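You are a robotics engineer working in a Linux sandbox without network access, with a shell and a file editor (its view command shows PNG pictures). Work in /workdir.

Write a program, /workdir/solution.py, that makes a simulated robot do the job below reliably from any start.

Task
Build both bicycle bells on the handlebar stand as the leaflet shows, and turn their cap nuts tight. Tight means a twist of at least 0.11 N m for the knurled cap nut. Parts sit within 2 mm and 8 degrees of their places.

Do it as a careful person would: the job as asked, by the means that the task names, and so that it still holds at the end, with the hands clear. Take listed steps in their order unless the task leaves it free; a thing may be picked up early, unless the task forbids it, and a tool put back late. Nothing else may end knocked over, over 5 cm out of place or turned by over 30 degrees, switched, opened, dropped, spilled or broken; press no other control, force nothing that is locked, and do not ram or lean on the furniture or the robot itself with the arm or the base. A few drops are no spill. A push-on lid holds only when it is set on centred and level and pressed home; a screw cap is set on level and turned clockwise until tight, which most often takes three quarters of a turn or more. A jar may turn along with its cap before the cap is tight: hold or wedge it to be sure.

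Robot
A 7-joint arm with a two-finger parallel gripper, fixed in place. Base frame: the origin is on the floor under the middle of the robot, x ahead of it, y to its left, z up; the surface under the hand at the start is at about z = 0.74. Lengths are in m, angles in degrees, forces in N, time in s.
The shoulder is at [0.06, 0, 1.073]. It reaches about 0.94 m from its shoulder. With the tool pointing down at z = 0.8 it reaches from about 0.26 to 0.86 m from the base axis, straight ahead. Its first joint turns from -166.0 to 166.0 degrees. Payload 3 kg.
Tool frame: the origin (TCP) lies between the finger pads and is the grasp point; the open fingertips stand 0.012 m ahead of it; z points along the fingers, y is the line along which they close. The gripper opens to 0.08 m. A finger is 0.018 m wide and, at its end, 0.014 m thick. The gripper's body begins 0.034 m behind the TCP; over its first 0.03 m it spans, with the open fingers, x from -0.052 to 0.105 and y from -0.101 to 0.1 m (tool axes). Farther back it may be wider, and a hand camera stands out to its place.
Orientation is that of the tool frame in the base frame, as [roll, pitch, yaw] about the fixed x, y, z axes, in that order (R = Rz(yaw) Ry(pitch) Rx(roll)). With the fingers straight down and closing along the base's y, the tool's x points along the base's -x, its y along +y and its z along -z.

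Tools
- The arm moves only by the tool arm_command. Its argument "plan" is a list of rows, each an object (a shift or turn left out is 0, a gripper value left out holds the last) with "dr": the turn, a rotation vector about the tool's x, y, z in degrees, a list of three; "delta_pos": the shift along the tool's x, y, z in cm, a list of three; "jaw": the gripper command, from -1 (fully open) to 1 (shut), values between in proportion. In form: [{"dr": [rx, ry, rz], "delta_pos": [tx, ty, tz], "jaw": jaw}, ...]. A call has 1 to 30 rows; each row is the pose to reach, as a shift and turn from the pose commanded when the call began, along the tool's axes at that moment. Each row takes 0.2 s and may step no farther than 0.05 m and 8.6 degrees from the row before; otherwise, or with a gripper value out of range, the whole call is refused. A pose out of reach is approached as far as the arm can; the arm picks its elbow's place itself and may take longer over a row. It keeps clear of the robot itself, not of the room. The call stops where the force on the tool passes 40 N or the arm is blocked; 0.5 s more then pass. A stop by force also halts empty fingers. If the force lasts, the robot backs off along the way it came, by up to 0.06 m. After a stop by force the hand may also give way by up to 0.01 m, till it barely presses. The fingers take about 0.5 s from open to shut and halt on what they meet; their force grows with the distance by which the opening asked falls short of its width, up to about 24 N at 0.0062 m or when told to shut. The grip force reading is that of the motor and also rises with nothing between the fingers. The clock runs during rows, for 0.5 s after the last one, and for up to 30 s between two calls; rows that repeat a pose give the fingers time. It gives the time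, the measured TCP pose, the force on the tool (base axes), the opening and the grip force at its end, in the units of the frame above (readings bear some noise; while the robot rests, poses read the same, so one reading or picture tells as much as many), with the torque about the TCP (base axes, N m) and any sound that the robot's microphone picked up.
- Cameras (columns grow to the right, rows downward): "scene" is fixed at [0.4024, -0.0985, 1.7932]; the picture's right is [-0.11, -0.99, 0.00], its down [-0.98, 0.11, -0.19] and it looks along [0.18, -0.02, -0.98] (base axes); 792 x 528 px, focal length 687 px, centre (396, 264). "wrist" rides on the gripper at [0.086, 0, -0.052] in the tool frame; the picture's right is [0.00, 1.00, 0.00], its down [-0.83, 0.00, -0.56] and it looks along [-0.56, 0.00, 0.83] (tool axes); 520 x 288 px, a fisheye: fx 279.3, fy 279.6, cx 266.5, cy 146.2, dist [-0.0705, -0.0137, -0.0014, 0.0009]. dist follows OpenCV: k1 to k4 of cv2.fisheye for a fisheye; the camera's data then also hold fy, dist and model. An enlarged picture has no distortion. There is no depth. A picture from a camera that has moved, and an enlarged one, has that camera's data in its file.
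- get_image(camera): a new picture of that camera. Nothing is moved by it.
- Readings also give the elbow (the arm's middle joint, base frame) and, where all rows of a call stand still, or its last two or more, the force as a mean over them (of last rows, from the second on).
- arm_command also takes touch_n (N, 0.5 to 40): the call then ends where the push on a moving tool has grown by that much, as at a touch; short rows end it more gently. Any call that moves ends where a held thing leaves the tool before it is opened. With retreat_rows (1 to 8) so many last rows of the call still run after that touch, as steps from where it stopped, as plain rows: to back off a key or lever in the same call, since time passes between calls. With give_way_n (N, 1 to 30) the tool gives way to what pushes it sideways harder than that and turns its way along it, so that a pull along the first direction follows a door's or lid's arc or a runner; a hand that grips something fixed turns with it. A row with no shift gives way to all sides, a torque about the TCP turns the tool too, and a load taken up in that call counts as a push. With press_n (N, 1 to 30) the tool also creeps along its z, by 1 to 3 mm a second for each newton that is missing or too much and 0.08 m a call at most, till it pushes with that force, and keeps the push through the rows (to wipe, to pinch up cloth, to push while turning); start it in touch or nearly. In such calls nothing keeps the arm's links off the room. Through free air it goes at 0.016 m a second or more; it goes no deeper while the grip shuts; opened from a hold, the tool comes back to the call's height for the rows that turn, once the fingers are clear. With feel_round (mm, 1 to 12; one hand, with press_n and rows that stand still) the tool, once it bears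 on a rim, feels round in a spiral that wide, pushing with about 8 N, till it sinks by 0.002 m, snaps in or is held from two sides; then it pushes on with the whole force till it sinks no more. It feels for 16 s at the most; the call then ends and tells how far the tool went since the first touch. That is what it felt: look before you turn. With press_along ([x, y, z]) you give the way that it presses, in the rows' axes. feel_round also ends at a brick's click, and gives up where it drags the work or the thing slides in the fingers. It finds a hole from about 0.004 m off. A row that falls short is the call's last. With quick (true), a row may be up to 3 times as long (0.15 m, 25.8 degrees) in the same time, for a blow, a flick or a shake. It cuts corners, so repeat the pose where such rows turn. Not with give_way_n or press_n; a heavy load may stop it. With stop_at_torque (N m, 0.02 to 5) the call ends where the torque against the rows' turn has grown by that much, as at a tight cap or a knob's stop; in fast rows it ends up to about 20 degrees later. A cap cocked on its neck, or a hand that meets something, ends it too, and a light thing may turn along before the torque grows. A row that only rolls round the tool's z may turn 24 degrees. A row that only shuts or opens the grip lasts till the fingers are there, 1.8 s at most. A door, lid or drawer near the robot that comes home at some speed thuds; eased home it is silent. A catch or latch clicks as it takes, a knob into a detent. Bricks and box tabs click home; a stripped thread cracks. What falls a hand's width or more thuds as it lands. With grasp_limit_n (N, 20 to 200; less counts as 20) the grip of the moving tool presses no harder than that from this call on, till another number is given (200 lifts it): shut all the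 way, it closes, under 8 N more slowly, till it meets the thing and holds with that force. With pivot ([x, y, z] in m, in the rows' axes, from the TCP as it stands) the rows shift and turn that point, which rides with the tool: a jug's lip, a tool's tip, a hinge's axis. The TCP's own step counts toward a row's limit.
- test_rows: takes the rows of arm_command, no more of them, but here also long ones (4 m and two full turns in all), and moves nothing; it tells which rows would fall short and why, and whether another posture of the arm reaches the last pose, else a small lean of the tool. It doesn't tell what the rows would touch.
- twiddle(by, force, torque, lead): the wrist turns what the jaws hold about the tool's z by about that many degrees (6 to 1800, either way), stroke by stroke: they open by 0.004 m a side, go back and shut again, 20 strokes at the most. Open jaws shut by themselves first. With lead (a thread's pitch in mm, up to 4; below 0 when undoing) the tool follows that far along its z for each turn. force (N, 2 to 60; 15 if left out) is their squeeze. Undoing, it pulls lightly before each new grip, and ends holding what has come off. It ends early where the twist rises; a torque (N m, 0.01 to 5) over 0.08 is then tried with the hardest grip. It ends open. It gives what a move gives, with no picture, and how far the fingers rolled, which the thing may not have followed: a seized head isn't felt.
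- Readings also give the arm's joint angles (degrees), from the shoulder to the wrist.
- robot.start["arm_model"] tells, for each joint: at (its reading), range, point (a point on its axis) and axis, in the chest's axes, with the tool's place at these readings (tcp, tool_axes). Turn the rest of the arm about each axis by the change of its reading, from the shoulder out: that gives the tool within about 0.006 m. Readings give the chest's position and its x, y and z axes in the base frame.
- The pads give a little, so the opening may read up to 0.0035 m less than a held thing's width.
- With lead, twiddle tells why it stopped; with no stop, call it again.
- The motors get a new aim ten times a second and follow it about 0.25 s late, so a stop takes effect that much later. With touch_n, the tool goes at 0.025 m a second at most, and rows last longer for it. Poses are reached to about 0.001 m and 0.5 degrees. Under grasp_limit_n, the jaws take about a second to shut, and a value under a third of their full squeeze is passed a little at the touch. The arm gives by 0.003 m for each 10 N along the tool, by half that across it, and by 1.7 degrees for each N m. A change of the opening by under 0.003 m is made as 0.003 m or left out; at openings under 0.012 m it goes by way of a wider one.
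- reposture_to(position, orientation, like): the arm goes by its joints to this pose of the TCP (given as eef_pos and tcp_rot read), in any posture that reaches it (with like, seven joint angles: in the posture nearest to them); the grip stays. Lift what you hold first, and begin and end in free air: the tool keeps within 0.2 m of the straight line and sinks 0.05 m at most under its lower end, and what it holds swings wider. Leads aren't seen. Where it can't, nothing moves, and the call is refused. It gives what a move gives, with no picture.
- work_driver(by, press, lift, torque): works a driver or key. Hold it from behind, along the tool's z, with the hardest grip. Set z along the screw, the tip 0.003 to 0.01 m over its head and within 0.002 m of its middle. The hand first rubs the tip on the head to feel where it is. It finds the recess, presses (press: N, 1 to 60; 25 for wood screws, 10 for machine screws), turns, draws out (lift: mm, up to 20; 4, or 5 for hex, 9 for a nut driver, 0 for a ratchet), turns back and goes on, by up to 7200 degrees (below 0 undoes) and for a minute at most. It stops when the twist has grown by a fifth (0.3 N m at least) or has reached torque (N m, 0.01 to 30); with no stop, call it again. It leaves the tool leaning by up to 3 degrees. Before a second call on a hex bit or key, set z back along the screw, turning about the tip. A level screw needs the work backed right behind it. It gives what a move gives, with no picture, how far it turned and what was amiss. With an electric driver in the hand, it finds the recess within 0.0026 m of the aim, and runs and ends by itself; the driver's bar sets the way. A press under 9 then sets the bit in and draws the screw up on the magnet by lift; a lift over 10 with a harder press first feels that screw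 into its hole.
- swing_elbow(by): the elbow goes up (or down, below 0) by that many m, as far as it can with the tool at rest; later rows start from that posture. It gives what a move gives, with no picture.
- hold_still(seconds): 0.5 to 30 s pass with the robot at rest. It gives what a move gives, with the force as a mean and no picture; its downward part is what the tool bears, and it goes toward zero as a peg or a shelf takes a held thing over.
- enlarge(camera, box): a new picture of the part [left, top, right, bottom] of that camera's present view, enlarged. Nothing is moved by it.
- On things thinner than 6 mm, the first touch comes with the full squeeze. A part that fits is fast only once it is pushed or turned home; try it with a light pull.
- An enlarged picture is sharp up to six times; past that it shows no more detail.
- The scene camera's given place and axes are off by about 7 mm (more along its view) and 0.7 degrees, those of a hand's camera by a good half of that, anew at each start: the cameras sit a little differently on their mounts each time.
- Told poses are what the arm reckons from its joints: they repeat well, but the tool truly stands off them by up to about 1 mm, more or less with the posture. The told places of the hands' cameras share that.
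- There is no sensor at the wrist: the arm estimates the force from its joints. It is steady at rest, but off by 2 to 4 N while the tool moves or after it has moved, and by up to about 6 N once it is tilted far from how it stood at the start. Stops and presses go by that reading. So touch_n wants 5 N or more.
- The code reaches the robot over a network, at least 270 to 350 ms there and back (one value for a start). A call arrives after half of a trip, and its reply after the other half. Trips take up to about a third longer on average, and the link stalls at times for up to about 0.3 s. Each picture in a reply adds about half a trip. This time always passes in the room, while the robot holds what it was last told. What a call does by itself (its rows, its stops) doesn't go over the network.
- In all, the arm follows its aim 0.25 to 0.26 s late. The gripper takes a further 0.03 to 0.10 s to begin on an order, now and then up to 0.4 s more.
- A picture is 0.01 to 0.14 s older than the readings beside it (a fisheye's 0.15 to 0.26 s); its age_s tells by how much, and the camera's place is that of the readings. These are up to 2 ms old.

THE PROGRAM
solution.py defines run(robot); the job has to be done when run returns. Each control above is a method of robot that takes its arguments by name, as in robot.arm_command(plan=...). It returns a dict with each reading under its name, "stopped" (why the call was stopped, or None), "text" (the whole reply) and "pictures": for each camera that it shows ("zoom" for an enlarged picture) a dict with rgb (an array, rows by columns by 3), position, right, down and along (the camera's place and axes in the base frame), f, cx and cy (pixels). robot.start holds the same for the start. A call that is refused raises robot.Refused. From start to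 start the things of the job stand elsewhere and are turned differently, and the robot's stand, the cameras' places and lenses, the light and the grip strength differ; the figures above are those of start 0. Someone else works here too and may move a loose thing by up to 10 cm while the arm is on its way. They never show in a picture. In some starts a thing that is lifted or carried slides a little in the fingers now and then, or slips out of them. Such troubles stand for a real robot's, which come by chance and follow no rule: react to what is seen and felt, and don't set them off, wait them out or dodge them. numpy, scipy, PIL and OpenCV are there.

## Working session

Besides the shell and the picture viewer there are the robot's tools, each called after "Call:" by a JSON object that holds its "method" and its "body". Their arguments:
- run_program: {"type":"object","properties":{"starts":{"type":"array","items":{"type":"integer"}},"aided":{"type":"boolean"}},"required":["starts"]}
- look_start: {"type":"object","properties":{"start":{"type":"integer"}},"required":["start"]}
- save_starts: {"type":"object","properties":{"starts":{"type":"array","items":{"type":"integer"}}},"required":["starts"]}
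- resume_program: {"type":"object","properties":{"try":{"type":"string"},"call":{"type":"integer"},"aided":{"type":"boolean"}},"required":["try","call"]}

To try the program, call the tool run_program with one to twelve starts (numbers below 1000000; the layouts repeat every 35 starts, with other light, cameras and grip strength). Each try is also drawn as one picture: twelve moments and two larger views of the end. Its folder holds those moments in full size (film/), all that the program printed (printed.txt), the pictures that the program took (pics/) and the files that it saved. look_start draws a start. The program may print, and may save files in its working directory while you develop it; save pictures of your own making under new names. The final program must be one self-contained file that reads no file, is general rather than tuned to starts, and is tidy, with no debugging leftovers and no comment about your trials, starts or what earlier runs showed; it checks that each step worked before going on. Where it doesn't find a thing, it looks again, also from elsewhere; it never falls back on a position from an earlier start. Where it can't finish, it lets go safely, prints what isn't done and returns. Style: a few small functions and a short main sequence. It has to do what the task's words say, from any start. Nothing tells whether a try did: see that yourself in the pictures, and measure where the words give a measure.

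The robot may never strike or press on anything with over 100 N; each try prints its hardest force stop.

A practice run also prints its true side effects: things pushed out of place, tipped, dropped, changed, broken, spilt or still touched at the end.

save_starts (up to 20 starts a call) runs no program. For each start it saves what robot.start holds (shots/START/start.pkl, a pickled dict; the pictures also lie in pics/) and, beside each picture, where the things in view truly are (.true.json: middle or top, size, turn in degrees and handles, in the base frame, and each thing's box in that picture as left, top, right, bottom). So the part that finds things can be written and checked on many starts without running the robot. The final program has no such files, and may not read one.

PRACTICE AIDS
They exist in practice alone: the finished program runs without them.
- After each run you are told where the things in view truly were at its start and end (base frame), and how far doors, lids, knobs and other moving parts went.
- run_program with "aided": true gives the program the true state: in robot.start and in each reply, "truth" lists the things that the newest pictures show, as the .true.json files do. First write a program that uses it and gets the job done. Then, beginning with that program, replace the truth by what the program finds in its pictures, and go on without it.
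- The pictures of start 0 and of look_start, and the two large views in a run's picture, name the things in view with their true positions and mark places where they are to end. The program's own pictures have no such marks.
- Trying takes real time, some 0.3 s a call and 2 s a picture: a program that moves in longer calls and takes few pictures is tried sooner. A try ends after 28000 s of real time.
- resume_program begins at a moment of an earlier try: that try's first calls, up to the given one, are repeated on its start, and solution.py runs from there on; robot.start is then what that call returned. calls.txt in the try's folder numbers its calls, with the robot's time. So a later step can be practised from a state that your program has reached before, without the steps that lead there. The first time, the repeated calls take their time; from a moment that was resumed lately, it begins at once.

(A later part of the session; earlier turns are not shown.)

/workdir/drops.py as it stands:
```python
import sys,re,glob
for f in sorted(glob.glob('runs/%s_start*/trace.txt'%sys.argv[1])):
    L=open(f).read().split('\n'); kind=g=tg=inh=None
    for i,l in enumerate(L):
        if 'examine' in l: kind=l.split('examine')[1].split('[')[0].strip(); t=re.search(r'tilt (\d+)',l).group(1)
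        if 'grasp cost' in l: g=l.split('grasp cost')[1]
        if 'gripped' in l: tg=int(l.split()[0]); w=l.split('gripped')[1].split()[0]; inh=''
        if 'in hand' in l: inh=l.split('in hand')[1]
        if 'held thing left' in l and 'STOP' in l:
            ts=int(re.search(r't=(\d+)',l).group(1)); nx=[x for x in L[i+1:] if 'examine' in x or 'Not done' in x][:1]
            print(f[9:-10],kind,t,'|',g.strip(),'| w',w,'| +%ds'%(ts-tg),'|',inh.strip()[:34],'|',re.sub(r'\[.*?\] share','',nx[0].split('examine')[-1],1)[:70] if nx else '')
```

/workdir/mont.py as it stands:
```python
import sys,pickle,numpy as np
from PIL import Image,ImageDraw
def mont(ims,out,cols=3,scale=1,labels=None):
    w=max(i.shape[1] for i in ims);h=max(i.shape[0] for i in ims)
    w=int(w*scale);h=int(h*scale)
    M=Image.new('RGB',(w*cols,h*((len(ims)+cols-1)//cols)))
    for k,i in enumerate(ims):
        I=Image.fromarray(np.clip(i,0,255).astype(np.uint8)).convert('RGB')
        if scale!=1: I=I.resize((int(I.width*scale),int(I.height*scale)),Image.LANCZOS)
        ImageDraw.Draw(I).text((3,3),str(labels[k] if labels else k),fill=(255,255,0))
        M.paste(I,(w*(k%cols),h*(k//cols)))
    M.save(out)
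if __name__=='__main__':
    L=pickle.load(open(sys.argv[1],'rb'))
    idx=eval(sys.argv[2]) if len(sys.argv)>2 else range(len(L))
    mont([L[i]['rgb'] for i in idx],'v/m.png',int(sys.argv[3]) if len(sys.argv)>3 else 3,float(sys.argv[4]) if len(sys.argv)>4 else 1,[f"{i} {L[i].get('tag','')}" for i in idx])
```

Call:
{"method": "run_program", "body": {"starts": [37,41,42,44,46,49,50,51,52,55,57,58]}}

```text
start 37: the program ran to its end; ended at 1107 s after 376 calls; force stops 0; side effects: none; picture: runs/016_start37/film.png
truly, at the start (base frame, m): bell stand middle [0.567, 0.412, 0.791], turned -112.0 degrees; thumb lever middle [0.424, 0.667, 0.746], turned 131.0 degrees; bell gear middle [0.282, 0.492, 0.744], turned 72.0 degrees; bell striker middle [0.274, 0.559, 0.746], turned -7.0 degrees; bell spacer middle [0.359, 0.535, 0.754], turned 135.0 degrees; red bell dome middle [0.707, 0.349, 0.759], turned -164.0 degrees; thumb lever middle [0.368, 0.717, 0.753], turned 19.0 degrees; bell gear middle [0.339, 0.585, 0.754], turned -90.0 degrees; bell striker middle [0.379, 0.629, 0.755], turned -68.0 degrees; bell spacer middle [0.294, 0.699, 0.754], turned -128.0 degrees; brass bell dome middle [0.628, 0.257, 0.761], turned 137.0 degrees; knurled cap nut middle [0.754, 0.233, 0.756], turned -116.0 degrees; knurled cap nut middle [0.778, 0.271, 0.756], turned 54.0 degrees; dome board middle [0.68, 0.261, 0.745], turned -43.0 degrees
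truly, at the end (base frame, m): bell stand middle [0.566, 0.412, 0.791], turned -113.0 degrees; thumb lever middle [0.568, 0.475, 0.816], turned -56.0 degrees; red bell dome middle [0.587, 0.463, 0.825], turned -171.0 degrees; thumb lever middle [0.526, 0.373, 0.816], turned -56.0 degrees; brass bell dome middle [0.545, 0.361, 0.825], turned 139.0 degrees; knurled cap nut middle [0.587, 0.462, 0.842], turned 97.0 degrees; knurled cap nut middle [0.545, 0.361, 0.842], turned -3.0 degrees; dome board middle [0.68, 0.261, 0.745], turned -43.0 degrees; bell leaflet middle [0.744, 0.615, 0.873], turned -46.0 degrees; bell works board middle [0.332, 0.615, 0.748], turned -45.0 degrees
end t=1107 cpu 88 shots 111

start 41: the program ran to its end; ended at 1354 s after 471 calls; force stops 0; side effects: none; picture: runs/016_start41/film.png
truly, at the start (base frame, m): bell stand middle [0.613, 0.421, 0.791], turned -75.0 degrees; thumb lever middle [0.293, 0.676, 0.748], turned -114.0 degrees; bell gear middle [0.354, 0.498, 0.744], turned 85.0 degrees; bell striker middle [0.386, 0.594, 0.755], turned -11.0 degrees; bell spacer middle [0.277, 0.54, 0.744], turned 109.0 degrees; red bell dome middle [0.766, 0.306, 0.761], turned 135.0 degrees; thumb lever middle [0.418, 0.734, 0.746], turned 134.0 degrees; bell gear middle [0.388, 0.646, 0.754], turned -27.0 degrees; bell striker middle [0.536, 0.597, 0.745], turned 32.0 degrees; bell spacer middle [0.412, 0.668, 0.754], turned -87.0 degrees; brass bell dome middle [0.712, 0.252, 0.761], turned 135.0 degrees; knurled cap nut middle [0.788, 0.231, 0.756], turned -75.0 degrees; knurled cap nut middle [0.81, 0.257, 0.756], turned -98.0 degrees; dome board middle [0.764, 0.255, 0.745], turned -45.0 degrees
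truly, at the end (base frame, m): bell stand middle [0.612, 0.42, 0.791], turned -75.0 degrees; thumb lever middle [0.604, 0.365, 0.816], turned -19.0 degrees; red bell dome middle [0.597, 0.473, 0.825], turned 155.0 degrees; thumb lever middle [0.575, 0.471, 0.816], turned -19.0 degrees; brass bell dome middle [0.626, 0.367, 0.825], turned 176.0 degrees; knurled cap nut middle [0.597, 0.473, 0.842], turned 136.0 degrees; knurled cap nut middle [0.626, 0.367, 0.842], turned -167.0 degrees; dome board middle [0.765, 0.254, 0.745], turned -45.0 degrees; bell leaflet middle [0.747, 0.672, 0.873], turned -45.0 degrees; bell works board middle [0.402, 0.619, 0.748], turned -39.0 degrees
end t=1354 cpu 103 shots 134

start 42: the program ran to its end; ended at 1117 s after 389 calls; force stops 0; side effects: none; picture: runs/016_start42/film.png
truly, at the start (base frame, m): bell stand middle [0.588, 0.41, 0.791], turned 49.0 degrees; thumb lever middle [0.252, 0.55, 0.746], turned -118.0 degrees; bell gear middle [0.411, 0.493, 0.754], turned 146.0 degrees; bell striker middle [0.271, 0.451, 0.745], turned 144.0 degrees; bell spacer middle [0.356, 0.419, 0.744], turned 172.0 degrees; red bell dome middle [0.793, 0.276, 0.759], turned -161.0 degrees; thumb lever middle [0.408, 0.6, 0.758], turned 157.0 degrees; bell gear middle [0.31, 0.582, 0.754], turned -18.0 degrees; bell striker middle [0.446, 0.524, 0.755], turned -70.0 degrees; bell spacer middle [0.37, 0.578, 0.754], turned 129.0 degrees; brass bell dome middle [0.682, 0.222, 0.76], turned 151.0 degrees; knurled cap nut middle [0.82, 0.199, 0.756], turned -80.0 degrees; knurled cap nut middle [0.75, 0.098, 0.756], turned -96.0 degrees
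truly, at the end (base frame, m): bell stand middle [0.588, 0.41, 0.791], turned 49.0 degrees; thumb lever middle [0.566, 0.351, 0.816], turned 106.0 degrees; red bell dome middle [0.552, 0.368, 0.825], turned -120.0 degrees; thumb lever middle [0.638, 0.434, 0.816], turned 106.0 degrees; brass bell dome middle [0.623, 0.451, 0.825], turned 89.0 degrees; knurled cap nut middle [0.552, 0.368, 0.842], turned -106.0 degrees; knurled cap nut middle [0.623, 0.451, 0.842], turned 123.0 degrees; bell leaflet middle [0.865, 0.483, 0.873], turned -45.0 degrees; bell works board middle [0.402, 0.563, 0.748], turned -46.0 degrees; dome board middle [0.764, 0.184, 0.745], turned -45.0 degrees
end t=1117 cpu 89 shots 117

start 44: the program ran to its end; ended at 1279 s after 443 calls; force stops 0; side effects: none; picture: runs/016_start44/film.png
truly, at the start (base frame, m): bell stand middle [0.584, 0.292, 0.791], turned 48.0 degrees; thumb lever middle [0.316, 0.626, 0.746], turned 59.0 degrees; bell gear middle [0.308, 0.451, 0.744], turned -148.0 degrees; bell striker middle [0.364, 0.407, 0.745], turned 34.0 degrees; bell spacer middle [0.409, 0.501, 0.754], turned -42.0 degrees; red bell dome middle [0.755, 0.268, 0.759], turned -146.0 degrees; thumb lever middle [0.393, 0.609, 0.758], turned 46.0 degrees; bell gear middle [0.377, 0.545, 0.754], turned 152.0 degrees; bell striker middle [0.444, 0.575, 0.755], turned -32.0 degrees; bell spacer middle [0.292, 0.539, 0.744], turned 26.0 degrees; brass bell dome middle [0.662, 0.186, 0.758], turned 179.0 degrees; knurled cap nut middle [0.8, 0.155, 0.756], turned -80.0 degrees; knurled cap nut middle [0.851, 0.152, 0.756], turned 137.0 degrees; bell works board middle [0.41, 0.54, 0.748], turned -44.0 degrees
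truly, at the end (base frame, m): bell stand middle [0.583, 0.292, 0.791], turned 48.0 degrees; thumb lever middle [0.634, 0.316, 0.816], turned 109.0 degrees; red bell dome middle [0.547, 0.251, 0.825], turned 105.0 degrees; thumb lever middle [0.561, 0.234, 0.816], turned 105.0 degrees; brass bell dome middle [0.62, 0.334, 0.825], turned 93.0 degrees; knurled cap nut middle [0.547, 0.251, 0.842], turned 87.0 degrees; knurled cap nut middle [0.62, 0.333, 0.842], turned 174.0 degrees; dome board middle [0.763, 0.175, 0.745], turned -45.0 degrees; bell leaflet middle [0.785, 0.565, 0.873], turned -40.0 degrees; bell works board middle [0.409, 0.541, 0.748], turned -44.0 degrees
end t=1279 cpu 100 shots 127

start 46: the program ran to its end; ended at 1575 s after 590 calls; force stops 0; side effects: none; picture: runs/016_start46/film.png
truly, at the start (base frame, m): bell stand middle [0.731, -0.036, 0.791], turned -177.0 degrees; thumb lever middle [0.717, 0.274, 0.758], turned 101.0 degrees; bell gear middle [0.709, 0.202, 0.754], turned -160.0 degrees; bell striker middle [0.614, 0.123, 0.745], turned -60.0 degrees; bell spacer middle [0.661, 0.202, 0.744], turned -169.0 degrees; red bell dome middle [0.8, -0.252, 0.761], turned 162.0 degrees; thumb lever middle [0.791, 0.285, 0.758], turned 179.0 degrees; bell gear middle [0.731, 0.093, 0.745], turned 111.0 degrees; bell striker middle [0.776, 0.244, 0.755], turned 37.0 degrees; bell spacer middle [0.826, 0.105, 0.754], turned -154.0 degrees; brass bell dome middle [0.699, -0.234, 0.758], turned -73.0 degrees; knurled cap nut middle [0.83, -0.381, 0.756], turned 85.0 degrees; knurled cap nut middle [0.743, -0.327, 0.756], turned -105.0 degrees
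truly, at the end (base frame, m): bell stand middle [0.731, -0.035, 0.791], turned -178.0 degrees; thumb lever middle [0.679, -0.015, 0.816], turned -121.0 degrees; red bell dome middle [0.785, -0.033, 0.825], turned -175.0 degrees; thumb lever middle [0.788, -0.011, 0.816], turned -121.0 degrees; brass bell dome middle [0.676, -0.037, 0.825], turned 166.0 degrees; knurled cap nut middle [0.676, -0.038, 0.842], turned -117.0 degrees; knurled cap nut middle [0.786, -0.033, 0.842], turned -29.0 degrees; bell works board middle [0.77, 0.2, 0.748], turned -90.0 degrees; dome board middle [0.76, -0.315, 0.745], turned -92.0 degrees; bell leaflet middle [1.06, 0.001, 0.873], turned -97.0 degrees
end t=1575 cpu 129 shots 176

start 49: the program ran to its end; ended at 1334 s after 479 calls; force stops 0; side effects: none; picture: runs/016_start49/film.png
truly, at the start (base frame, m): bell stand middle [0.565, 0.371, 0.791], turned -35.0 degrees; thumb lever middle [0.49, 0.598, 0.753], turned 6.0 degrees; bell gear middle [0.336, 0.46, 0.744], turned -143.0 degrees; bell striker middle [0.284, 0.454, 0.745], turned 155.0 degrees; bell spacer middle [0.307, 0.584, 0.754], turned -143.0 degrees; red bell dome middle [0.778, 0.274, 0.761], turned 7.0 degrees; thumb lever middle [0.35, 0.654, 0.758], turned 44.0 degrees; bell gear middle [0.368, 0.59, 0.754], turned -78.0 degrees; bell striker middle [0.434, 0.554, 0.755], turned -133.0 degrees; bell spacer middle [0.434, 0.491, 0.744], turned 164.0 degrees; brass bell dome middle [0.677, 0.217, 0.761], turned 135.0 degrees; knurled cap nut middle [0.824, 0.223, 0.756], turned 90.0 degrees; knurled cap nut middle [0.75, 0.204, 0.756], turned 108.0 degrees
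truly, at the end (base frame, m): bell stand middle [0.564, 0.37, 0.791], turned -35.0 degrees; thumb lever middle [0.503, 0.385, 0.816], turned 23.0 degrees; red bell dome middle [0.519, 0.402, 0.825], turned -55.0 degrees; thumb lever middle [0.593, 0.323, 0.816], turned 21.0 degrees; brass bell dome middle [0.609, 0.339, 0.825], turned 167.0 degrees; knurled cap nut middle [0.609, 0.339, 0.842], turned -113.0 degrees; knurled cap nut middle [0.519, 0.402, 0.842], turned 5.0 degrees; dome board middle [0.728, 0.219, 0.745], turned -45.0 degrees; bell leaflet middle [0.78, 0.55, 0.873], turned -49.0 degrees; bell works board middle [0.366, 0.586, 0.748], turned -46.0 degrees
end t=1334 cpu 108 shots 141

start 50: the program ran to its end; ended at 1094 s after 371 calls; force stops 0; side effects: none; picture: runs/016_start50/film.png
truly, at the start (base frame, m): bell stand middle [0.516, 0.398, 0.791], turned -111.0 degrees; thumb lever middle [0.19, 0.652, 0.746], turned 92.0 degrees; bell gear middle [0.254, 0.533, 0.744], turned -39.0 degrees; bell striker middle [0.233, 0.49, 0.745], turned 140.0 degrees; bell spacer middle [0.292, 0.481, 0.744], turned -64.0 degrees; red bell dome middle [0.781, 0.279, 0.76], turned 158.0 degrees; thumb lever middle [0.367, 0.69, 0.758], turned 24.0 degrees; bell gear middle [0.264, 0.677, 0.754], turned -34.0 degrees; bell striker middle [0.404, 0.631, 0.755], turned -137.0 degrees; bell spacer middle [0.329, 0.499, 0.744], turned -178.0 degrees; brass bell dome middle [0.596, 0.248, 0.758], turned 87.0 degrees; knurled cap nut middle [0.718, 0.176, 0.756], turned -156.0 degrees; knurled cap nut middle [0.73, 0.229, 0.756], turned 17.0 degrees; dome board middle [0.693, 0.255, 0.745], turned -45.0 degrees
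truly, at the end (base frame, m): bell stand middle [0.515, 0.398, 0.791], turned -111.0 degrees; thumb lever middle [0.476, 0.357, 0.816], turned -50.0 degrees; red bell dome middle [0.535, 0.45, 0.825], turned 104.0 degrees; thumb lever middle [0.515, 0.461, 0.816], turned -54.0 degrees; brass bell dome middle [0.496, 0.347, 0.825], turned 85.0 degrees; knurled cap nut middle [0.496, 0.347, 0.842], turned 112.0 degrees; knurled cap nut middle [0.535, 0.45, 0.842], turned -145.0 degrees; dome board middle [0.693, 0.255, 0.745], turned -45.0 degrees; bell works board middle [0.333, 0.614, 0.748], turned -45.0 degrees; bell leaflet middle [0.639, 0.703, 0.873], turned -43.0 degrees
end t=1094 cpu 79 shots 105

start 51: the program ran to its end; ended at 1097 s after 359 calls; force stops 0; side effects: none; picture: runs/016_start51/film.png
truly, at the start (base frame, m): bell stand middle [0.625, 0.368, 0.791], turned -148.0 degrees; thumb lever middle [0.502, 0.56, 0.758], turned 92.0 degrees; bell gear middle [0.356, 0.499, 0.754], turned 32.0 degrees; bell striker middle [0.306, 0.481, 0.745], turned 157.0 degrees; bell spacer middle [0.407, 0.486, 0.754], turned -162.0 degrees; red bell dome middle [0.726, 0.27, 0.759], turned 130.0 degrees; thumb lever middle [0.407, 0.393, 0.746], turned -48.0 degrees; bell gear middle [0.455, 0.53, 0.754], turned -35.0 degrees; bell striker middle [0.449, 0.436, 0.746], turned 177.0 degrees; bell spacer middle [0.412, 0.635, 0.754], turned 90.0 degrees; brass bell dome middle [0.712, 0.182, 0.761], turned 135.0 degrees; knurled cap nut middle [0.774, 0.228, 0.756], turned 54.0 degrees; knurled cap nut middle [0.817, 0.156, 0.756], turned -175.0 degrees; bell works board middle [0.403, 0.544, 0.748], turned -45.0 degrees
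truly, at the end (base frame, m): bell stand middle [0.625, 0.368, 0.791], turned -148.0 degrees; thumb lever middle [0.57, 0.359, 0.816], turned -93.0 degrees; red bell dome middle [0.671, 0.398, 0.825], turned 57.0 degrees; thumb lever middle [0.662, 0.419, 0.816], turned -91.0 degrees; brass bell dome middle [0.578, 0.338, 0.825], turned 173.0 degrees; knurled cap nut middle [0.578, 0.339, 0.842], turned -126.0 degrees; knurled cap nut middle [0.671, 0.398, 0.842], turned 173.0 degrees; dome board middle [0.764, 0.184, 0.745], turned -45.0 degrees; bell leaflet middle [0.743, 0.614, 0.873], turned -48.0 degrees; bell works board middle [0.403, 0.545, 0.748], turned -45.0 degrees
end t=1097 cpu 82 shots 105

start 52: the program ran to its end; ended at 666 s after 322 calls; force stops 0; side effects: none; picture: runs/016_start52/film.png
truly, at the start (base frame, m): bell stand middle [0.559, 0.309, 0.791], turned 94.0 degrees; thumb lever middle [0.447, 0.427, 0.748], turned -132.0 degrees; bell gear middle [0.295, 0.471, 0.744], turned -43.0 degrees; bell striker middle [0.348, 0.537, 0.755], turned 53.0 degrees; bell spacer middle [0.337, 0.405, 0.744], turned 71.0 degrees; red bell dome middle [0.764, 0.242, 0.761], turned 151.0 degrees; thumb lever middle [0.529, 0.563, 0.746], turned -14.0 degrees; bell gear middle [0.491, 0.48, 0.745], turned 41.0 degrees; bell striker middle [0.428, 0.551, 0.755], turned 79.0 degrees; bell spacer middle [0.436, 0.607, 0.754], turned 158.0 degrees; brass bell dome middle [0.706, 0.174, 0.761], turned 130.0 degrees; knurled cap nut middle [0.687, 0.235, 0.746], turned 146.0 degrees; knurled cap nut middle [0.813, 0.188, 0.756], turned 99.0 degrees; bell works board middle [0.403, 0.544, 0.748], turned -45.0 degrees
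truly, at the end (base frame, m): bell stand middle [0.559, 0.309, 0.791], turned 94.0 degrees; thumb lever middle [0.585, 0.252, 0.816], turned 151.0 degrees; bell gear middle [0.556, 0.268, 0.812], turned -174.0 degrees; bell striker middle [0.348, 0.537, 0.755], turned 53.0 degrees; bell spacer middle [0.337, 0.405, 0.744], turned 71.0 degrees; red bell dome middle [0.764, 0.242, 0.761], turned 151.0 degrees; thumb lever middle [0.578, 0.362, 0.816], turned 151.0 degrees; bell gear middle [0.523, 0.404, 0.761], turned -92.0 degrees; bell striker middle [0.428, 0.551, 0.755], turned 79.0 degrees; bell spacer middle [0.436, 0.607, 0.754], turned 158.0 degrees; brass bell dome middle [0.706, 0.174, 0.761], turned 130.0 degrees; knurled cap nut middle [0.687, 0.235, 0.746], turned 146.0 degrees; knurled cap nut middle [0.813, 0.188, 0.756], turned 99.0 degrees
Not done: gear of the right bell, striker of the left bell, striker of the right bell, spacer of the left bell, spacer of the right bell, red dome of the left bell, brass dome of the right bell, cap nut of the left bell, cap nut of the right bell
end t=665 cpu 78 shots 104

start 55: the program ran to its end; ended at 1207 s after 395 calls; force stops 0; side effects: none; picture: runs/016_start55/film.png
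truly, at the start (base frame, m): bell stand middle [0.511, 0.355, 0.791], turned -52.0 degrees; thumb lever middle [0.302, 0.578, 0.758], turned -140.0 degrees; bell gear middle [0.351, 0.54, 0.754], turned -133.0 degrees; bell striker middle [0.257, 0.494, 0.745], turned -65.0 degrees; bell spacer middle [0.322, 0.467, 0.744], turned 129.0 degrees; red bell dome middle [0.728, 0.271, 0.761], turned 134.0 degrees; thumb lever middle [0.254, 0.634, 0.746], turned -138.0 degrees; bell gear middle [0.375, 0.642, 0.754], turned -125.0 degrees; bell striker middle [0.368, 0.582, 0.755], turned 143.0 degrees; bell spacer middle [0.462, 0.573, 0.754], turned 61.0 degrees; brass bell dome middle [0.674, 0.218, 0.761], turned 134.0 degrees; knurled cap nut middle [0.752, 0.154, 0.756], turned -92.0 degrees; knurled cap nut middle [0.789, 0.272, 0.747], turned -48.0 degrees
truly, at the end (base frame, m): bell stand middle [0.51, 0.354, 0.791], turned -52.0 degrees; thumb lever middle [0.457, 0.386, 0.816], turned 5.0 degrees; red bell dome middle [0.476, 0.398, 0.825], turned 61.0 degrees; thumb lever middle [0.525, 0.3, 0.816], turned 4.0 degrees; brass bell dome middle [0.544, 0.311, 0.825], turned 67.0 degrees; knurled cap nut middle [0.476, 0.398, 0.842], turned 146.0 degrees; knurled cap nut middle [0.544, 0.311, 0.842], turned 132.0 degrees; dome board middle [0.725, 0.219, 0.745], turned -46.0 degrees; bell leaflet middle [0.789, 0.581, 0.873], turned -44.0 degrees; bell works board middle [0.374, 0.58, 0.748], turned -41.0 degrees
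end t=1207 cpu 88 shots 114

start 57: the program ran to its end; ended at 1072 s after 365 calls; force stops 1, the hardest at 40 N; side effects: none; picture: runs/016_start57/film.png
truly, at the start (base frame, m): bell stand middle [0.514, 0.371, 0.791], turned -174.0 degrees; thumb lever middle [0.279, 0.631, 0.758], turned 158.0 degrees; bell gear middle [0.274, 0.485, 0.744], turned -112.0 degrees; bell striker middle [0.331, 0.439, 0.745], turned -128.0 degrees; bell spacer middle [0.289, 0.536, 0.744], turned -58.0 degrees; red bell dome middle [0.707, 0.265, 0.761], turned 144.0 degrees; thumb lever middle [0.379, 0.664, 0.758], turned 37.0 degrees; bell gear middle [0.243, 0.585, 0.744], turned -1.0 degrees; bell striker middle [0.343, 0.589, 0.755], turned 21.0 degrees; bell spacer middle [0.407, 0.643, 0.754], turned -47.0 degrees; brass bell dome middle [0.637, 0.213, 0.761], turned 135.0 degrees; knurled cap nut middle [0.761, 0.155, 0.756], turned 130.0 degrees; knurled cap nut middle [0.775, 0.258, 0.756], turned 1.0 degrees
truly, at the end (base frame, m): bell stand middle [0.514, 0.371, 0.791], turned -174.0 degrees; thumb lever middle [0.57, 0.399, 0.816], turned -120.0 degrees; red bell dome middle [0.569, 0.377, 0.825], turned -140.0 degrees; thumb lever middle [0.461, 0.388, 0.816], turned -120.0 degrees; brass bell dome middle [0.459, 0.365, 0.825], turned 165.0 degrees; knurled cap nut middle [0.459, 0.365, 0.842], turned -173.0 degrees; knurled cap nut middle [0.569, 0.377, 0.842], turned -94.0 degrees; bell works board middle [0.379, 0.573, 0.748], turned -43.0 degrees; dome board middle [0.713, 0.214, 0.745], turned -36.0 degrees; bell leaflet middle [0.794, 0.535, 0.873], turned -50.0 degrees
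end t=1072 cpu 85 shots 109

start 58: the program crashed; ended at 75 s after 47 calls; force stops 0; side effects: none; picture: runs/016_start58/film.png
truly, at the start (base frame, m): bell stand middle [0.455, 0.425, 0.791], turned -38.0 degrees; thumb lever middle [0.209, 0.722, 0.758], turned 107.0 degrees; bell gear middle [0.217, 0.526, 0.744], turned -66.0 degrees; bell striker middle [0.299, 0.609, 0.755], turned -133.0 degrees; bell spacer middle [0.182, 0.559, 0.744], turned -107.0 degrees; red bell dome middle [0.658, 0.397, 0.757], turned 0.0 degrees; thumb lever middle [0.282, 0.727, 0.758], turned 47.0 degrees; bell gear middle [0.429, 0.632, 0.744], turned -166.0 degrees; bell striker middle [0.173, 0.662, 0.745], turned -69.0 degrees; bell spacer middle [0.364, 0.614, 0.754], turned 30.0 degrees; brass bell dome middle [0.583, 0.313, 0.761], turned 133.0 degrees; knurled cap nut middle [0.651, 0.274, 0.756], turned -139.0 degrees; knurled cap nut middle [0.716, 0.245, 0.756], turned 85.0 degrees; dome board middle [0.658, 0.29, 0.745], turned -45.0 degrees
truly, at the end (base frame, m): bell stand middle [0.455, 0.425, 0.791], turned -38.0 degrees; thumb lever middle [0.209, 0.722, 0.758], turned 107.0 degrees; bell gear middle [0.217, 0.526, 0.744], turned -66.0 degrees; bell striker middle [0.299, 0.609, 0.755], turned -133.0 degrees; bell spacer middle [0.182, 0.559, 0.744], turned -107.0 degrees; red bell dome middle [0.658, 0.397, 0.757], turned 0.0 degrees; thumb lever middle [0.282, 0.727, 0.758], turned 47.0 degrees; bell gear middle [0.429, 0.632, 0.744], turned -166.0 degrees; bell striker middle [0.173, 0.662, 0.745], turned -69.0 degrees; bell spacer middle [0.364, 0.614, 0.754], turned 30.0 degrees; brass bell dome middle [0.583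, 0.313, 0.761], turned 133.0 degrees; knurled cap nut middle [0.651, 0.274, 0.756], turned -139.0 degrees; knurled cap nut middle [0.716, 0.245, 0.756], turned 85.0 degrees; dome board middle [0.658, 0.29, 0.745], turned -45.0 degrees; bell leaflet middle [0.653, 0.679, 0.873], turned -56.0 degrees; bell works board middle [0.301, 0.659, 0.748], turned -43.0 degrees
Not done: thumb lever of the left bell, thumb lever of the right bell, gear of the left bell, gear of the right bell, striker of the left bell, striker of the right bell, spacer of the left bell, spacer of the right bell, red dome of the left bell, brass dome of the right bell, cap nut of the left bell, cap nut of the right bell
end t=75 cpu 7 shots 20
Traceback (most recent call last):
  File "solution.py", line 1503, in run
    pickle.dump(dict(stand=s.stand,room={k:v for k,v in s.room.__dict__.items() if k in('frame',)},start={k:v for k,v in robot.start.items() if k!='pictures'}),open('extra.pkl','wb'))
                                                        ^^^^^^^^^^^^^^^
AttributeError: 'NoneType' object has no attribute '__dict__'. Did you mean: '__dir__'?
```

```bash
cd /workdir; python odd.py 016 | cut -c1-170; python drops.py 016 2>/dev/null; cat runs/016_start58/trace.txt | cut -c1-200
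```

```text
s37 picks 13 drops 0 nuts  400.0 1160.0 616.0R 200.0| 400.0 990.0 770.0R 200.0| ['end t=1107 cpu 88 shots 111']
    66 #18 examine thumb lever [0.427 0.655 0.749] share 0.41 agree 0.71 tilt 90 [0.473 0.625 0.744] R 2.2
    181 #31 examine thumb lever [0.427 0.655 0.749] share 0.15 agree 0.23 tilt 171 [0.369 0.643 0.75 ] R 0.9
    556 #82 examine red dome [0.707 0.349 0.749] share 0.42 agree 0.92 tilt 18 [0.708 0.349 0.758] R 2.5
    599 #87 seated share 0.60 [-0.3 -0.2 -0.2] [-1.3 3.2 -0.1] <red dome
s41 picks 16 drops 0 nuts  400.0 980.0 900.0 61.0R 131.0R| 400.0 990.0 900.0 53.0R 200.0| ['end t=1354 cpu 103 shots 134']
    67 #18 examine thumb lever [0.426 0.721 0.749] share 0.44 agree 0.68 tilt 89 [0.419 0.734 0.745] R 2.4
    88 #20 in hand share 0.22 [-0.6 -0.7 -0.6] [0.4 1. 0.5] <thumb lever
    623 #85 examine spacer [0.418 0.672 0.749] share 0.34 agree -0.35 tilt 39 [0.412 0.691 0.806] R 0.4
    720 #99 seated share 0.50 [-0.3 0.4 0.1] [ 2.6 1.7 -0.3] <red dome
    739 #101 examine brass dome [0.72 0.253 0.749] share 0.39 agree 0.92 tilt 1 [0.713 0.252 0.76 ] R 2.5
    775 #106 seated share 0.53 [-0.2 0.3 0. ] [ 2.7 1.5 -0.3] <brass dome
    790 #108 examine cap nut [0.816 0.255 0.749] share 0.15 agree 0.10 tilt 74 [0.794 0.232 0.75 ] R 0.9
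    806 #110 examine cap nut [0.792 0.23 0.749] share 0.20 agree 0.21 tilt 68 [0.823 0.237 0.714] R 1.0
    841 #119 examine cap nut [0.816 0.255 0.749] share 0.11 agree 0.10 tilt 72 [0.808 0.249 0.749] R 0.6
s42 picks 14 drops 0 nuts  400.0 990.0 770.0R 200.0| 400.0 1150.0 641.0R 200.0| ['end t=1117 cpu 89 shots 117']
    360 #57 examine striker [0.452 0.51 0.752] share 0.03 agree -0.26 tilt 80 [0.397 0.513 0.749] R -0.1
    465 #73 examine spacer [0.371 0.581 0.752] share 0.06 agree -0.66 tilt 61 [0.368 0.536 0.748] R -0.5
    565 #87 seated share 0.57 [0.7 0.2 0.2] [ 0.4 -4.4 -0.3] <red dome
    619 #94 seated share 0.65 [0.5 0. 0.1] [ 0.8 -3.6 -0.5] <brass dome
    853 #103 examine cap nut [0.833 0.205 0.752] share 0.10 agree -0.46 tilt 79 [0.869 0.191 0.686] R -0.2
s44 picks 14 drops 0 nuts  400.0 1000.0 786.0R 200.0| 400.0 990.0 770.0R 200.0| ['end t=1279 cpu 100 shots 127']
    360 #51 pre-grasp share 0.01 [ 0.1 -0.2 -0. ] <striker
    366 #53 examine striker [0.364 0.407 0.744] share 0.07 agree -0.26 tilt 117 [0.339 0.397 0.809] R -0.2
    377 #55 examine striker [0.363 0.405 0.749] share 0.15 agree -0.29 tilt 93 [0.344 0.404 0.81 ] R 0.1
    445 #64 examine striker [0.363 0.405 0.749] share 0.14 agree -0.30 tilt 90 [0.345 0.403 0.81 ] R 0.1
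    468 #66 examine striker [0.857 0.152 0.749] share 0.14 agree 0.18 tilt 106 [0.85 0.154 0.758] R 0.8
    539 #80 bell share 0.41 [-0.2 0.4 -0.4] <striker
    728 #101 seated share 0.60 [ 0.3 -0. 0. ] [-1.6 -2.6 -0.3] <red dome
    747 #103 examine brass dome [0.668 0.188 0.749] share 0.41 agree 0.87 tilt 14 [0.662 0.186 0.757] R 2.5
    780 #108 seated share 0.65 [ 0.5 0.1 -0.1] [ 0.8 -3.8 -0.2] <brass dome
s46 picks 21 drops 3 nuts  400.0 980.0 770.0R 200.0| 400.0 1170.0 589.0R 200.0| ['end t=1575 cpu 129 shots 176']
    399 #59 seated share 0.09 [0. 0. 0.3] [ 1.1 -0.3 8.8] <gear
    412 #61 examine gear [ 0.661 -0.045 0.811] share 0.72 agree 0.04 tilt 65 [ 0.662 -0.037 0.796] R 1.4
    814 #119 examine spacer [0.867 0.46 0.75 ] share 0.23 agree -0.45 tilt 56 [0.866 0.445 0.733] R 0.0
    882 #129 pre-grasp share 0.32 [0.1 0.3 0.4] <red dome
    941 #140 pre-grasp share 0.34 [-0. 0.2 -0.3] <red dome
    969 #144 seated share 0.68 [-0.3 -0.2 -0.3] [-1.1 3.1 0.6] <red dome
    990 #146 examine brass dome [ 0.704 -0.237 0.75 ] share 0.43 agree 0.89 tilt 14 [ 0.699 -0.234 0.757] R 2.5
   1038 #151 seated share 0.59 [-0.4 -0.2 -0.2] [-1.3 3.1 0.5] <brass dome
   1072 #155 seating cost 30.0 <cap nut
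   1314 #164 examine cap nut [ 0.756 -0.329 0.75 ] share 0.17 agree -0.21 tilt 142 [ 0.751 -0.31 0.802] R 0.1
s49 picks 18 drops 2 nuts  400.0 990.0 770.0R 200.0| 400.0 990.0 770.0R 94.0R| ['end t=1334 cpu 108 shots 141']
    638 #94 bell share 0.40 [-0.1 0.1 -0. ] <red dome
    638 #94 seated share 0.57 [ 0. 0.5 -0.3] [ 3. -0.7 -0.3] <red dome
    721 #105 seating cost 30.1 <cap nut
    763 #111 bell share 0.41 [ 0.1 -0.5 -0.3] <cap nut
   1142 #137 bell share 0.50 [-1.6 -2.2 0.4] <cap nut
s50 picks 13 drops 0 nuts  400.0 990.0 796.0R 200.0| 400.0 1000.0 770.0R 200.0| ['end t=1094 cpu 79 shots 105']
    548 #79 pre-grasp share 0.27 [-0.7 -0.1 -0.1] <red dome
    577 #83 seated share 0.58 [-0.3 0.3 -0.3] [2.7 1.5 0.3] <red dome
    598 #85 examine brass dome [0.602 0.255 0.75 ] share 0.44 agree 0.87 tilt 15 [0.596 0.249 0.757] R 2.5
s51 picks 13 drops 0 nuts  400.0 980.0 805.0 22.0R 89.0R| 400.0 990.0 837.0R 200.0| ['end t=1097 cpu 82 shots 105']
    543 #79 pre-grasp share 0.34 [-0.5 -0.4 0.1] <red dome
    572 #83 seated share 0.53 [-0.4 -0.1 -0.3] [-0.8 2.9 -0. ] <red dome
    635 #90 seated share 0.56 [-0.5 -0.1 -0.2] [-0.9 2.9 -0. ] <brass dome
   1094 #104 bell share 0.41 [-0.6 -0.1 0.2] <cap nut
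s52 picks 6 drops 0 nuts  ['end t=665 cpu 78 shots 104']
    361 #52 seated share 0.22 [-0.1 -0. 0.7] [-0.7 1.6 9.4] <gear
    379 #54 examine gear [0.549 0.378 0.811] share 0.18 agree 0.14 tilt 113 [0.563 0.406 0.789] R 1.1
    410 #63 examine gear [0.595 0.231 0.76 ] share 0.12 agree 0.04 tilt 60 [0.582 0.227 0.791] R 0.6
    423 #65 examine gear [0.535 0.227 0.76 ] share 0.12 agree 0.09 tilt 30 [0.543 0.227 0.797] R 0.6
    443 #67 examine gear [0.591 0.284 0.76 ] share 0.17 agree 0.60 tilt 118 [0.572 0.258 0.78 ] R 1.5
    464 #69 examine gear [0.572 0.258 0.78 ] share 0.36 agree -0.09 tilt 37 [0.581 0.256 0.797] R 1.1
    475 #71 examine gear [0.531 0.28 0.76 ] share 0.12 agree 0.22 tilt 107 [0.554 0.255 0.784] R 0.8
    492 #73 examine gear [0.587 0.338 0.76 ] share 0.29 agree 0.34 tilt 104 [0.566 0.362 0.781] R 1.3
    504 #75 examine gear [0.566 0.362 0.781] share 0.13 agree -0.41 tilt 4 [0.576 0.374 0.812] R 0.7
    521 #77 examine gear [0.527 0.334 0.76 ] share 0.15 agree 0.24 tilt 101 [0.546 0.359 0.782] R 0.9
    543 #79 examine gear [0.583 0.391 0.76 ] share 0.27 agree 0.38 tilt 98 [0.565 0.369 0.781] R 1.6
    571 #81 examine gear [0.565 0.369 0.781] share 0.25 agree -0.01 tilt 119 [0.56 0.361 0.779] R 0.9
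    583 #83 examine gear [0.523 0.387 0.76 ] share 0.13 agree 0.41 tilt 111 [0.552 0.366 0.772] R 1.0
    601 #85 examine gear [0.552 0.366 0.772] share 0.08 agree 0.23 tilt 58 [0.558 0.379 0.758] R 0.8
    609 #87 examine gear [0.563 0.254 0.817] share 0.20 agree -0.21 tilt 121 [0.561 0.28 0.815] R 0.6
    618 #89 examine gear [0.555 0.364 0.817] share 0.20 agree 0.00 tilt 100 [0.56 0.406 0.792] R 1.1
   Not done: gear of the right bell, striker of the left bell, striker of the right bell, spacer of the left bell, spacer of the right bell, red dome of  <gear
s55 picks 14 drops 0 nuts  400.0 990.0 960.0 46.0R 200.0| 400.0 1000.0 770.0R 200.0| ['end t=1207 cpu 88 shots 114']
    498 #72 pre-grasp share 0.00 [ 0. -0.1 0. ] <spacer
    569 #83 examine red dome [0.732 0.272 0.749] share 0.44 agree 0.93 tilt 2 [0.729 0.272 0.762] R 2.5
    581 #84 pre-grasp share 0.34 [-0.5 -0.2 0.3] <red dome
    610 #88 seated share 0.48 [-0.1 0.4 0. ] [ 3.2 0.1 -1.1] <red dome
    670 #95 seated share 0.49 [0.2 0.5 0. ] [ 3.5 -0.9 -0.2] <brass dome
    927 #102 bell share 0.41 [-0.3 -0.4 0.3] <cap nut
   1019 #112 bell share 0.40 [-0.4 0.3 0.4] <cap nut
s57 picks 13 drops 0 nuts  400.0 1170.0 708.0R 200.0| 400.0 982.0 741.0R 200.0| ['end t=1072 cpu 85 shots 109']
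    70 #18 examine thumb lever [0.373 0.661 0.749] share 0.10 agree 0.13 tilt 72 [0.348 0.648 0.792] R 0.4
    STOP t=210 stopped in row 3: the force on the tool passed its limit at 40 N (the readings are from after the stop); the commanded pose is now the mea <gear
    558 #85 seated share 0.67 [-0.2 -0.3 -0.2] [-2.3 2.8 -0.4] <red dome
    613 #92 seated share 0.67 [-0.3 -0.4 -0.2] [-2.2 2.6 0.4] <brass dome
    831 #99 bell share 0.36 [0.4 0.1 0.1] <cap nut
    848 #101 examine cap nut [0.786 0.265 0.749] share 0.25 agree -0.06 tilt 115 [0.784 0.295 0.804] R 0.6
s58 picks 0 drops 0 nuts  ['end t=75 cpu 7 shots 20']
   calibration [0.11, 0.09] <
   calibration [0.12, 0.09] <
   Not done: thumb lever of the left bell, thumb lever of the right bell, gear of the left bell, gear of the right bell, striker of the left bell, strike <
start46 gear 0 | 0.8 own 0.7 True w 20 lean 0 pitch 0 [ 0.  0. 10.] | w 18.3 | +9s | share 0.51 [ 0.4 -0.  -0.6] [-0.5  |  gear  0.48 agree 0.82 tilt 1 [0.689 0.033 0.743] R 3.9
start46 gear 1 | 0.8 own 0.7 True w 20 lean 1 pitch 0 [-0. -0. 10.] | w 18.9 | +7s | share 0.50 [ 0.3  0.  -0.1] [ 0.1  |  gear  0.49 agree 0.80 tilt 0 [ 0.622 -0.177  0.743] R 3.9
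start46 red dome 2 | 0.2 own 0.2 True w 58 lean 2 pitch 0 [-0.  0.  7.] | w 57.3 | +5s | share 0.58 [ 1.4 -0.   1.1] [-0.5  |  red dome  0.52 agree 0.93 tilt 2 [ 0.801 -0.254  0.763] R 3.1
start49 thumb lever 12 | 0.6 own 0.2 True w 14 lean 12 pitch 0 [0. 0. 6.] | w 13.2 | +7s | share 0.60 [0.5 0.3 0.4] [ 0.3 -0. |  thumb lever  0.67 agree 0.89 tilt 91 [0.549 0.541 0.745] R 3.5
start49 cap nut 0 | 0.7 own 0.6 True w 15 lean 0 pitch 0 [-0. -0.  9.] | w 14.0 | +8s | share 0.74 [-0.6  0.   0.5] [-0.2  |  cap nut  0.56 agree 0.72 tilt 178 [0.632 0.407 0.745] R 3.8
stand [0.88, 0.93, 0.88, 0.93]
calibration [0.11, 0.09]
stand [0.61, 0.64, 0.61, 0.64]
calibration [0.12, 0.09]
Not done: thumb lever of the left bell, thumb lever of the right bell, gear of the left bell, gear of the right bell, striker of the left bell, striker of the right bell, spacer of the left bell, spac
end t=75 cpu 7 shots 20
```

```bash
cd /workdir && export OMP_NUM_THREADS=1 OPENBLAS_NUM_THREADS=1 && cat dev.py && sed -n '/ 3[0-9][0-9] #/p' runs/016_start52/trace.txt | cut -c1-140; echo; grep -B12 -A4 "seated share 0.09" runs/016_start46/trace.txt | cut -c1-140; echo; grep -B5 -A8 "limit at 40" runs/016_start57/trace.txt | cut -c1-140
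```

```text
import glob,pickle,sys,time
def say(*a): print(*a[1:])
for f in sorted(glob.glob('/workdir/src/[a-z]_*.py')): exec(compile(open(f).read(),f,'exec'))
from mont import mont
class OShot:
    def __init__(s,p,mount=np.eye(4)):
        s.rgb=p['rgb']; s.smooth=cv2.GaussianBlur(np.float32(p['rgb']),(0,0),.8); s.focal=p['f']; s.centre=np.array([p['cx'],p['cy']])-.5
        U,_,V=np.linalg.svd(np.array([p['right'],p['down'],p['along']]).T)
        s.told=pose(p['position'],U@V); s.camera=s.told@mount; s.tool=pose(p['tcp'][0],p['tcp'][1]); s.p=p; s.opening=p['grip']
def overlay(shot,items,k=1,crop=None):
    im=cv2.resize(np.ascontiguousarray(shot.rgb),None,fx=k,fy=k,interpolation=cv2.INTER_CUBIC)
    allp=[]
    for solids,T,bl in items:
        P,_=visible_edges(solids,T,bl); u=(pixels(shot,moved(T,P))+.5)*k-.5; allp.append(u)
        for q in u: cv2.circle(im,(int(q[0]*16),int(q[1]*16)),12,(255,0,255),-1,cv2.LINE_AA,4)
    if crop:
        u=np.concatenate(allp); c=((u.min(0)+u.max(0))/2); h=int((u.max(0)-u.min(0)).max()/2+12*k)
        im=cv2.resize(cv2.getRectSubPix(im,(2*h,2*h),tuple(map(float,c))),(crop,crop),interpolation=cv2.INTER_AREA)
    return im
class Lazy(dict):
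    def __missing__(s,k):
        if k=='rgb': return cv2.imdecode(s['jpg'],1)
        raise KeyError(k)
def load(n): return [Lazy(p) for p in pickle.load(open(f'/workdir/runs/{n}/log.pkl','rb'))]
np.set_printoptions(precision=3,suppress=True,linewidth=160)
def dress(s,table):
    s.fingers=fingers(s.opening); s.labels=paint_labels(s.smooth,table)
    for f in s.fingers: cv2.fillConvexPoly(s.labels,outline(s,f,inv(s.camera)@s.tool),UNSEEN,shift=4)
    return s
PAL=np.array([(40,110,60),(240,240,240),(0,0,0),(40,60,255),(255,0,0),(255,230,0),(0,255,255),(255,200,200),(130,80,40),(255,130,0),(150,0,150)],np.uint8)
KN={'thumb lever':LEVER,'bell gear':GEAR,'bell striker':STRIKER,'bell spacer':SPACER,'red bell dome':DOMES[0],'brass bell dome':DOMES[1],'knurled cap nut':NUT}
KINDS={k.name:k for k in (LEVER,GEAR,STRIKER,SPACER,DOMES[0],DOMES[1],NUT,WHOLE_STAND)}
KINDS['bell']=Kind('bell',BELL_BASES[0]+BELL_BASES[1],{},[])
class NS:
    def __init__(s,**k): s.__dict__.update(k)
def shot_of(p,last=None):
    q=last or p
    s=Shot(p,NS(arm=NS(opening=p['grip']),table=p['table'],told_mount=q['told_mount'],mount=q['mount'])); s.rgb=p['rgb']; s.p=p
    return s
def extra(n): return pickle.load(open(f'/workdir/runs/{n}/extra.pkl','rb'))
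def hcol(h):
    return cv2.applyColorMap(np.uint8(np.clip(np.sqrt(np.maximum(h,0)/.1),0,1)*255),cv2.COLORMAP_TURBO)[::-1,::-1,::-1]
def show(L,idx,out='v/m.png',cols=5,size=320,crop=True):
    ims=[]
    for i in idx:
        s=shot_of(L[i]); it=[(KINDS[f[0]].solids,inv(f[4])@f[2],[(s.fingers,inv(f[2])@s.tool)]) for f in L[i]['fits']]
        ims.append(overlay(s,it,2,size) if it and crop else cv2.resize(overlay(s,it,2),(size,size),interpolation=cv2.INTER_AREA))
    mont(ims,out,cols,1,[f"{i} t{L[i]['t']:.0f} "+' '.join('%.2f'%f[3] for f in L[i]['fits']) for i in idx])
def builder(n,L=None,upto=None):
    """offline Builder with the first survey of a run"""
    L=L or load(n); E=extra(n); b=Builder.__new__(Builder); b.stand=E['stand']; b.bells=[Kind('bell',s,{},[]) for s in BELL_BASES]
    b.room=Room(E['room']['frame']@inv(shift(.25,-.75))); b.room.build(*b.fixed()); b.joints=Joints(E['start']); b.load=NOTHING
    idx=[i for i,p in enumerate(L[:upto or 24]) if abs(p['f']-497)<8 and i>8 and p['tcp'][0][2]>1][-7:]
    b.overviews=[shot_of(L[i]).without(*b.fixed()) for i in idx]; b.room.survey(b.overviews); b.planner=Planner(b.joints,b.room); return b
 300 #44  insert miss [-0.1  0.   0.1] F [-0.5  1.   1.7] False
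 303 #45  bell share 0.72 [-0. -0. -0.]
 303 #45  seated share 0.60 [ 0.1 -0.   0.1] [ 0.2 -0.4 -3.5]
 316 #47 examine gear [0.493 0.479 0.75 ] share 0.57 agree 0.81 tilt 33 [0.492 0.48  0.744] R 4.0
 316 #47  grasp cost 3.7 own 1.5 True w 20 lean 6 pitch 28 [ 7.  0. 10.]
 324 #48  pre-grasp share 0.58 [-0.2  0.2 -0.2]
 328 #48  down miss [-0.4 -0.3  0.3] F [-1.2  0.6  0.2]
 329 #48  gripped 18.5 F [-1.3  0.6  0.3]
 332 #49  in hand share 0.51 [ 0.3 -0.1 -0.7] [-0.9  3.8 -1.9]
 332 #49  seating cost 2.8
 344 #50  in hand share 0.59 [ 1.2 -0.3 -0.7] [-0.3 -0.6 -0.3]
 344 #51  bell share 0.67 [ 0.   0.  -0.2]
 348 #51  insert miss [ 0.3  0.3 10. ] F [-0.2  1.3  1.3] True
 358 #51  felt miss [-8.   3.7  1. ] F [-0.3  1.   1.9]
 361 #52  bell share 0.64 [0.1 0.  0. ]
 361 #52  seated share 0.22 [-0.1 -0.   0.7] [-0.7  1.6  9.4]
 379 #54 examine gear [0.549 0.378 0.811] share 0.18 agree 0.14 tilt 113 [0.563 0.406 0.789] R 1.1

 350 #54  grasp cost 4.6 own 0.5 True w 20 lean 39 pitch 40 [-5.5  0.   9. ]
 368 #55  pre-grasp share 0.54 [ 0.2 -0.6 -0.1]
 372 #55  down miss [-0.1  0.  -0. ] F [-0.6 -0.7  1.4]
 373 #55  gripped 18.9 F [-0.8  0.5  0.4]
 376 #56  in hand share 0.53 [ 0.6 -0.  -0.1] [-0.5  0.9 -0.2]
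 376 #56  seating cost 4.3
 383 #57  in hand share 0.61 [ 0.3 -0.  -0.2] [-0.1  0.5  0. ]
 383 #58  bell share 0.55 [-0.4 -0.5 -0.3]
 388 #58  insert miss [ 0.6 -2.4 12.3] F [-0.4 -0.9  0.6] True
  STOP t=395 stopped in row 3: it sank and bears again, or is held from two sides; the commanded pose is now the measured one
 395 #58  felt miss [-4.8 -7.5  0.6] F [-1.1  1.   1.6]
 399 #59  bell share 0.59 [-0.2 -0.3  0.3]
 399 #59  seated share 0.09 [0.  0.  0.3] [ 1.1 -0.3  8.8]
 412 #61 examine gear [ 0.661 -0.045  0.811] share 0.72 agree 0.04 tilt 65 [ 0.662 -0.037  0.796] R 1.4
 442 #70 examine gear [ 0.618 -0.082  0.75 ] share 0.39 agree 0.77 tilt 179 [ 0.625 -0.08   0.76 ] R 3.5
 442 #70  grasp cost 21.2 own 3.6 False w 20 lean 31 pitch 148 [-2.  0.  7.]
 457 #71  pre-grasp share 0.47 [ 0.1 -0.1  0.2]

 193 #36  in hand share 0.52 [ 0.4  0.  -0.6] [ 0.6 -0.4 -0.5]
 193 #36  seating cost 0.1
 203 #37  in hand share 0.46 [ 0.5 -0.  -0.4] [ 0.1 -0.  -0.1]
 203 #38  bell share 0.52 [ 0.1 -0.2  0.4]
 207 #38  insert miss [-0.3  0.3  8.9] F [ 0.6 -0.1  1.8] True
  STOP t=210 stopped in row 3: the force on the tool passed its limit at 40 N (the readings are from after the stop); the commanded pose is 
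 210 #38  felt miss [-0.4 -0.5  0.6] F [-0.1  0.8  0.1]
 213 #39  bell share 0.56 [0.1 0.  0. ]
 213 #39  seated share 0.51 [-0.   0.2  0.3] [ 0.1  0.1 11.3]
 227 #41 examine gear [0.244 0.584 0.749] share 0.49 agree 0.79 tilt 1 [0.244 0.585 0.743] R 3.9
 227 #41  grasp cost 0.8 own 0.7 True w 20 lean 1 pitch 0 [-0. -0. 10.]
 235 #42  pre-grasp share 0.62 [ 0.1 -0.1 -0.1]
 239 #42  down miss [ 0.   0.6 -0.4] F [0.1 1.9 1.7]
 240 #42  gripped 18.7 F [0.  1.9 1.6]
```

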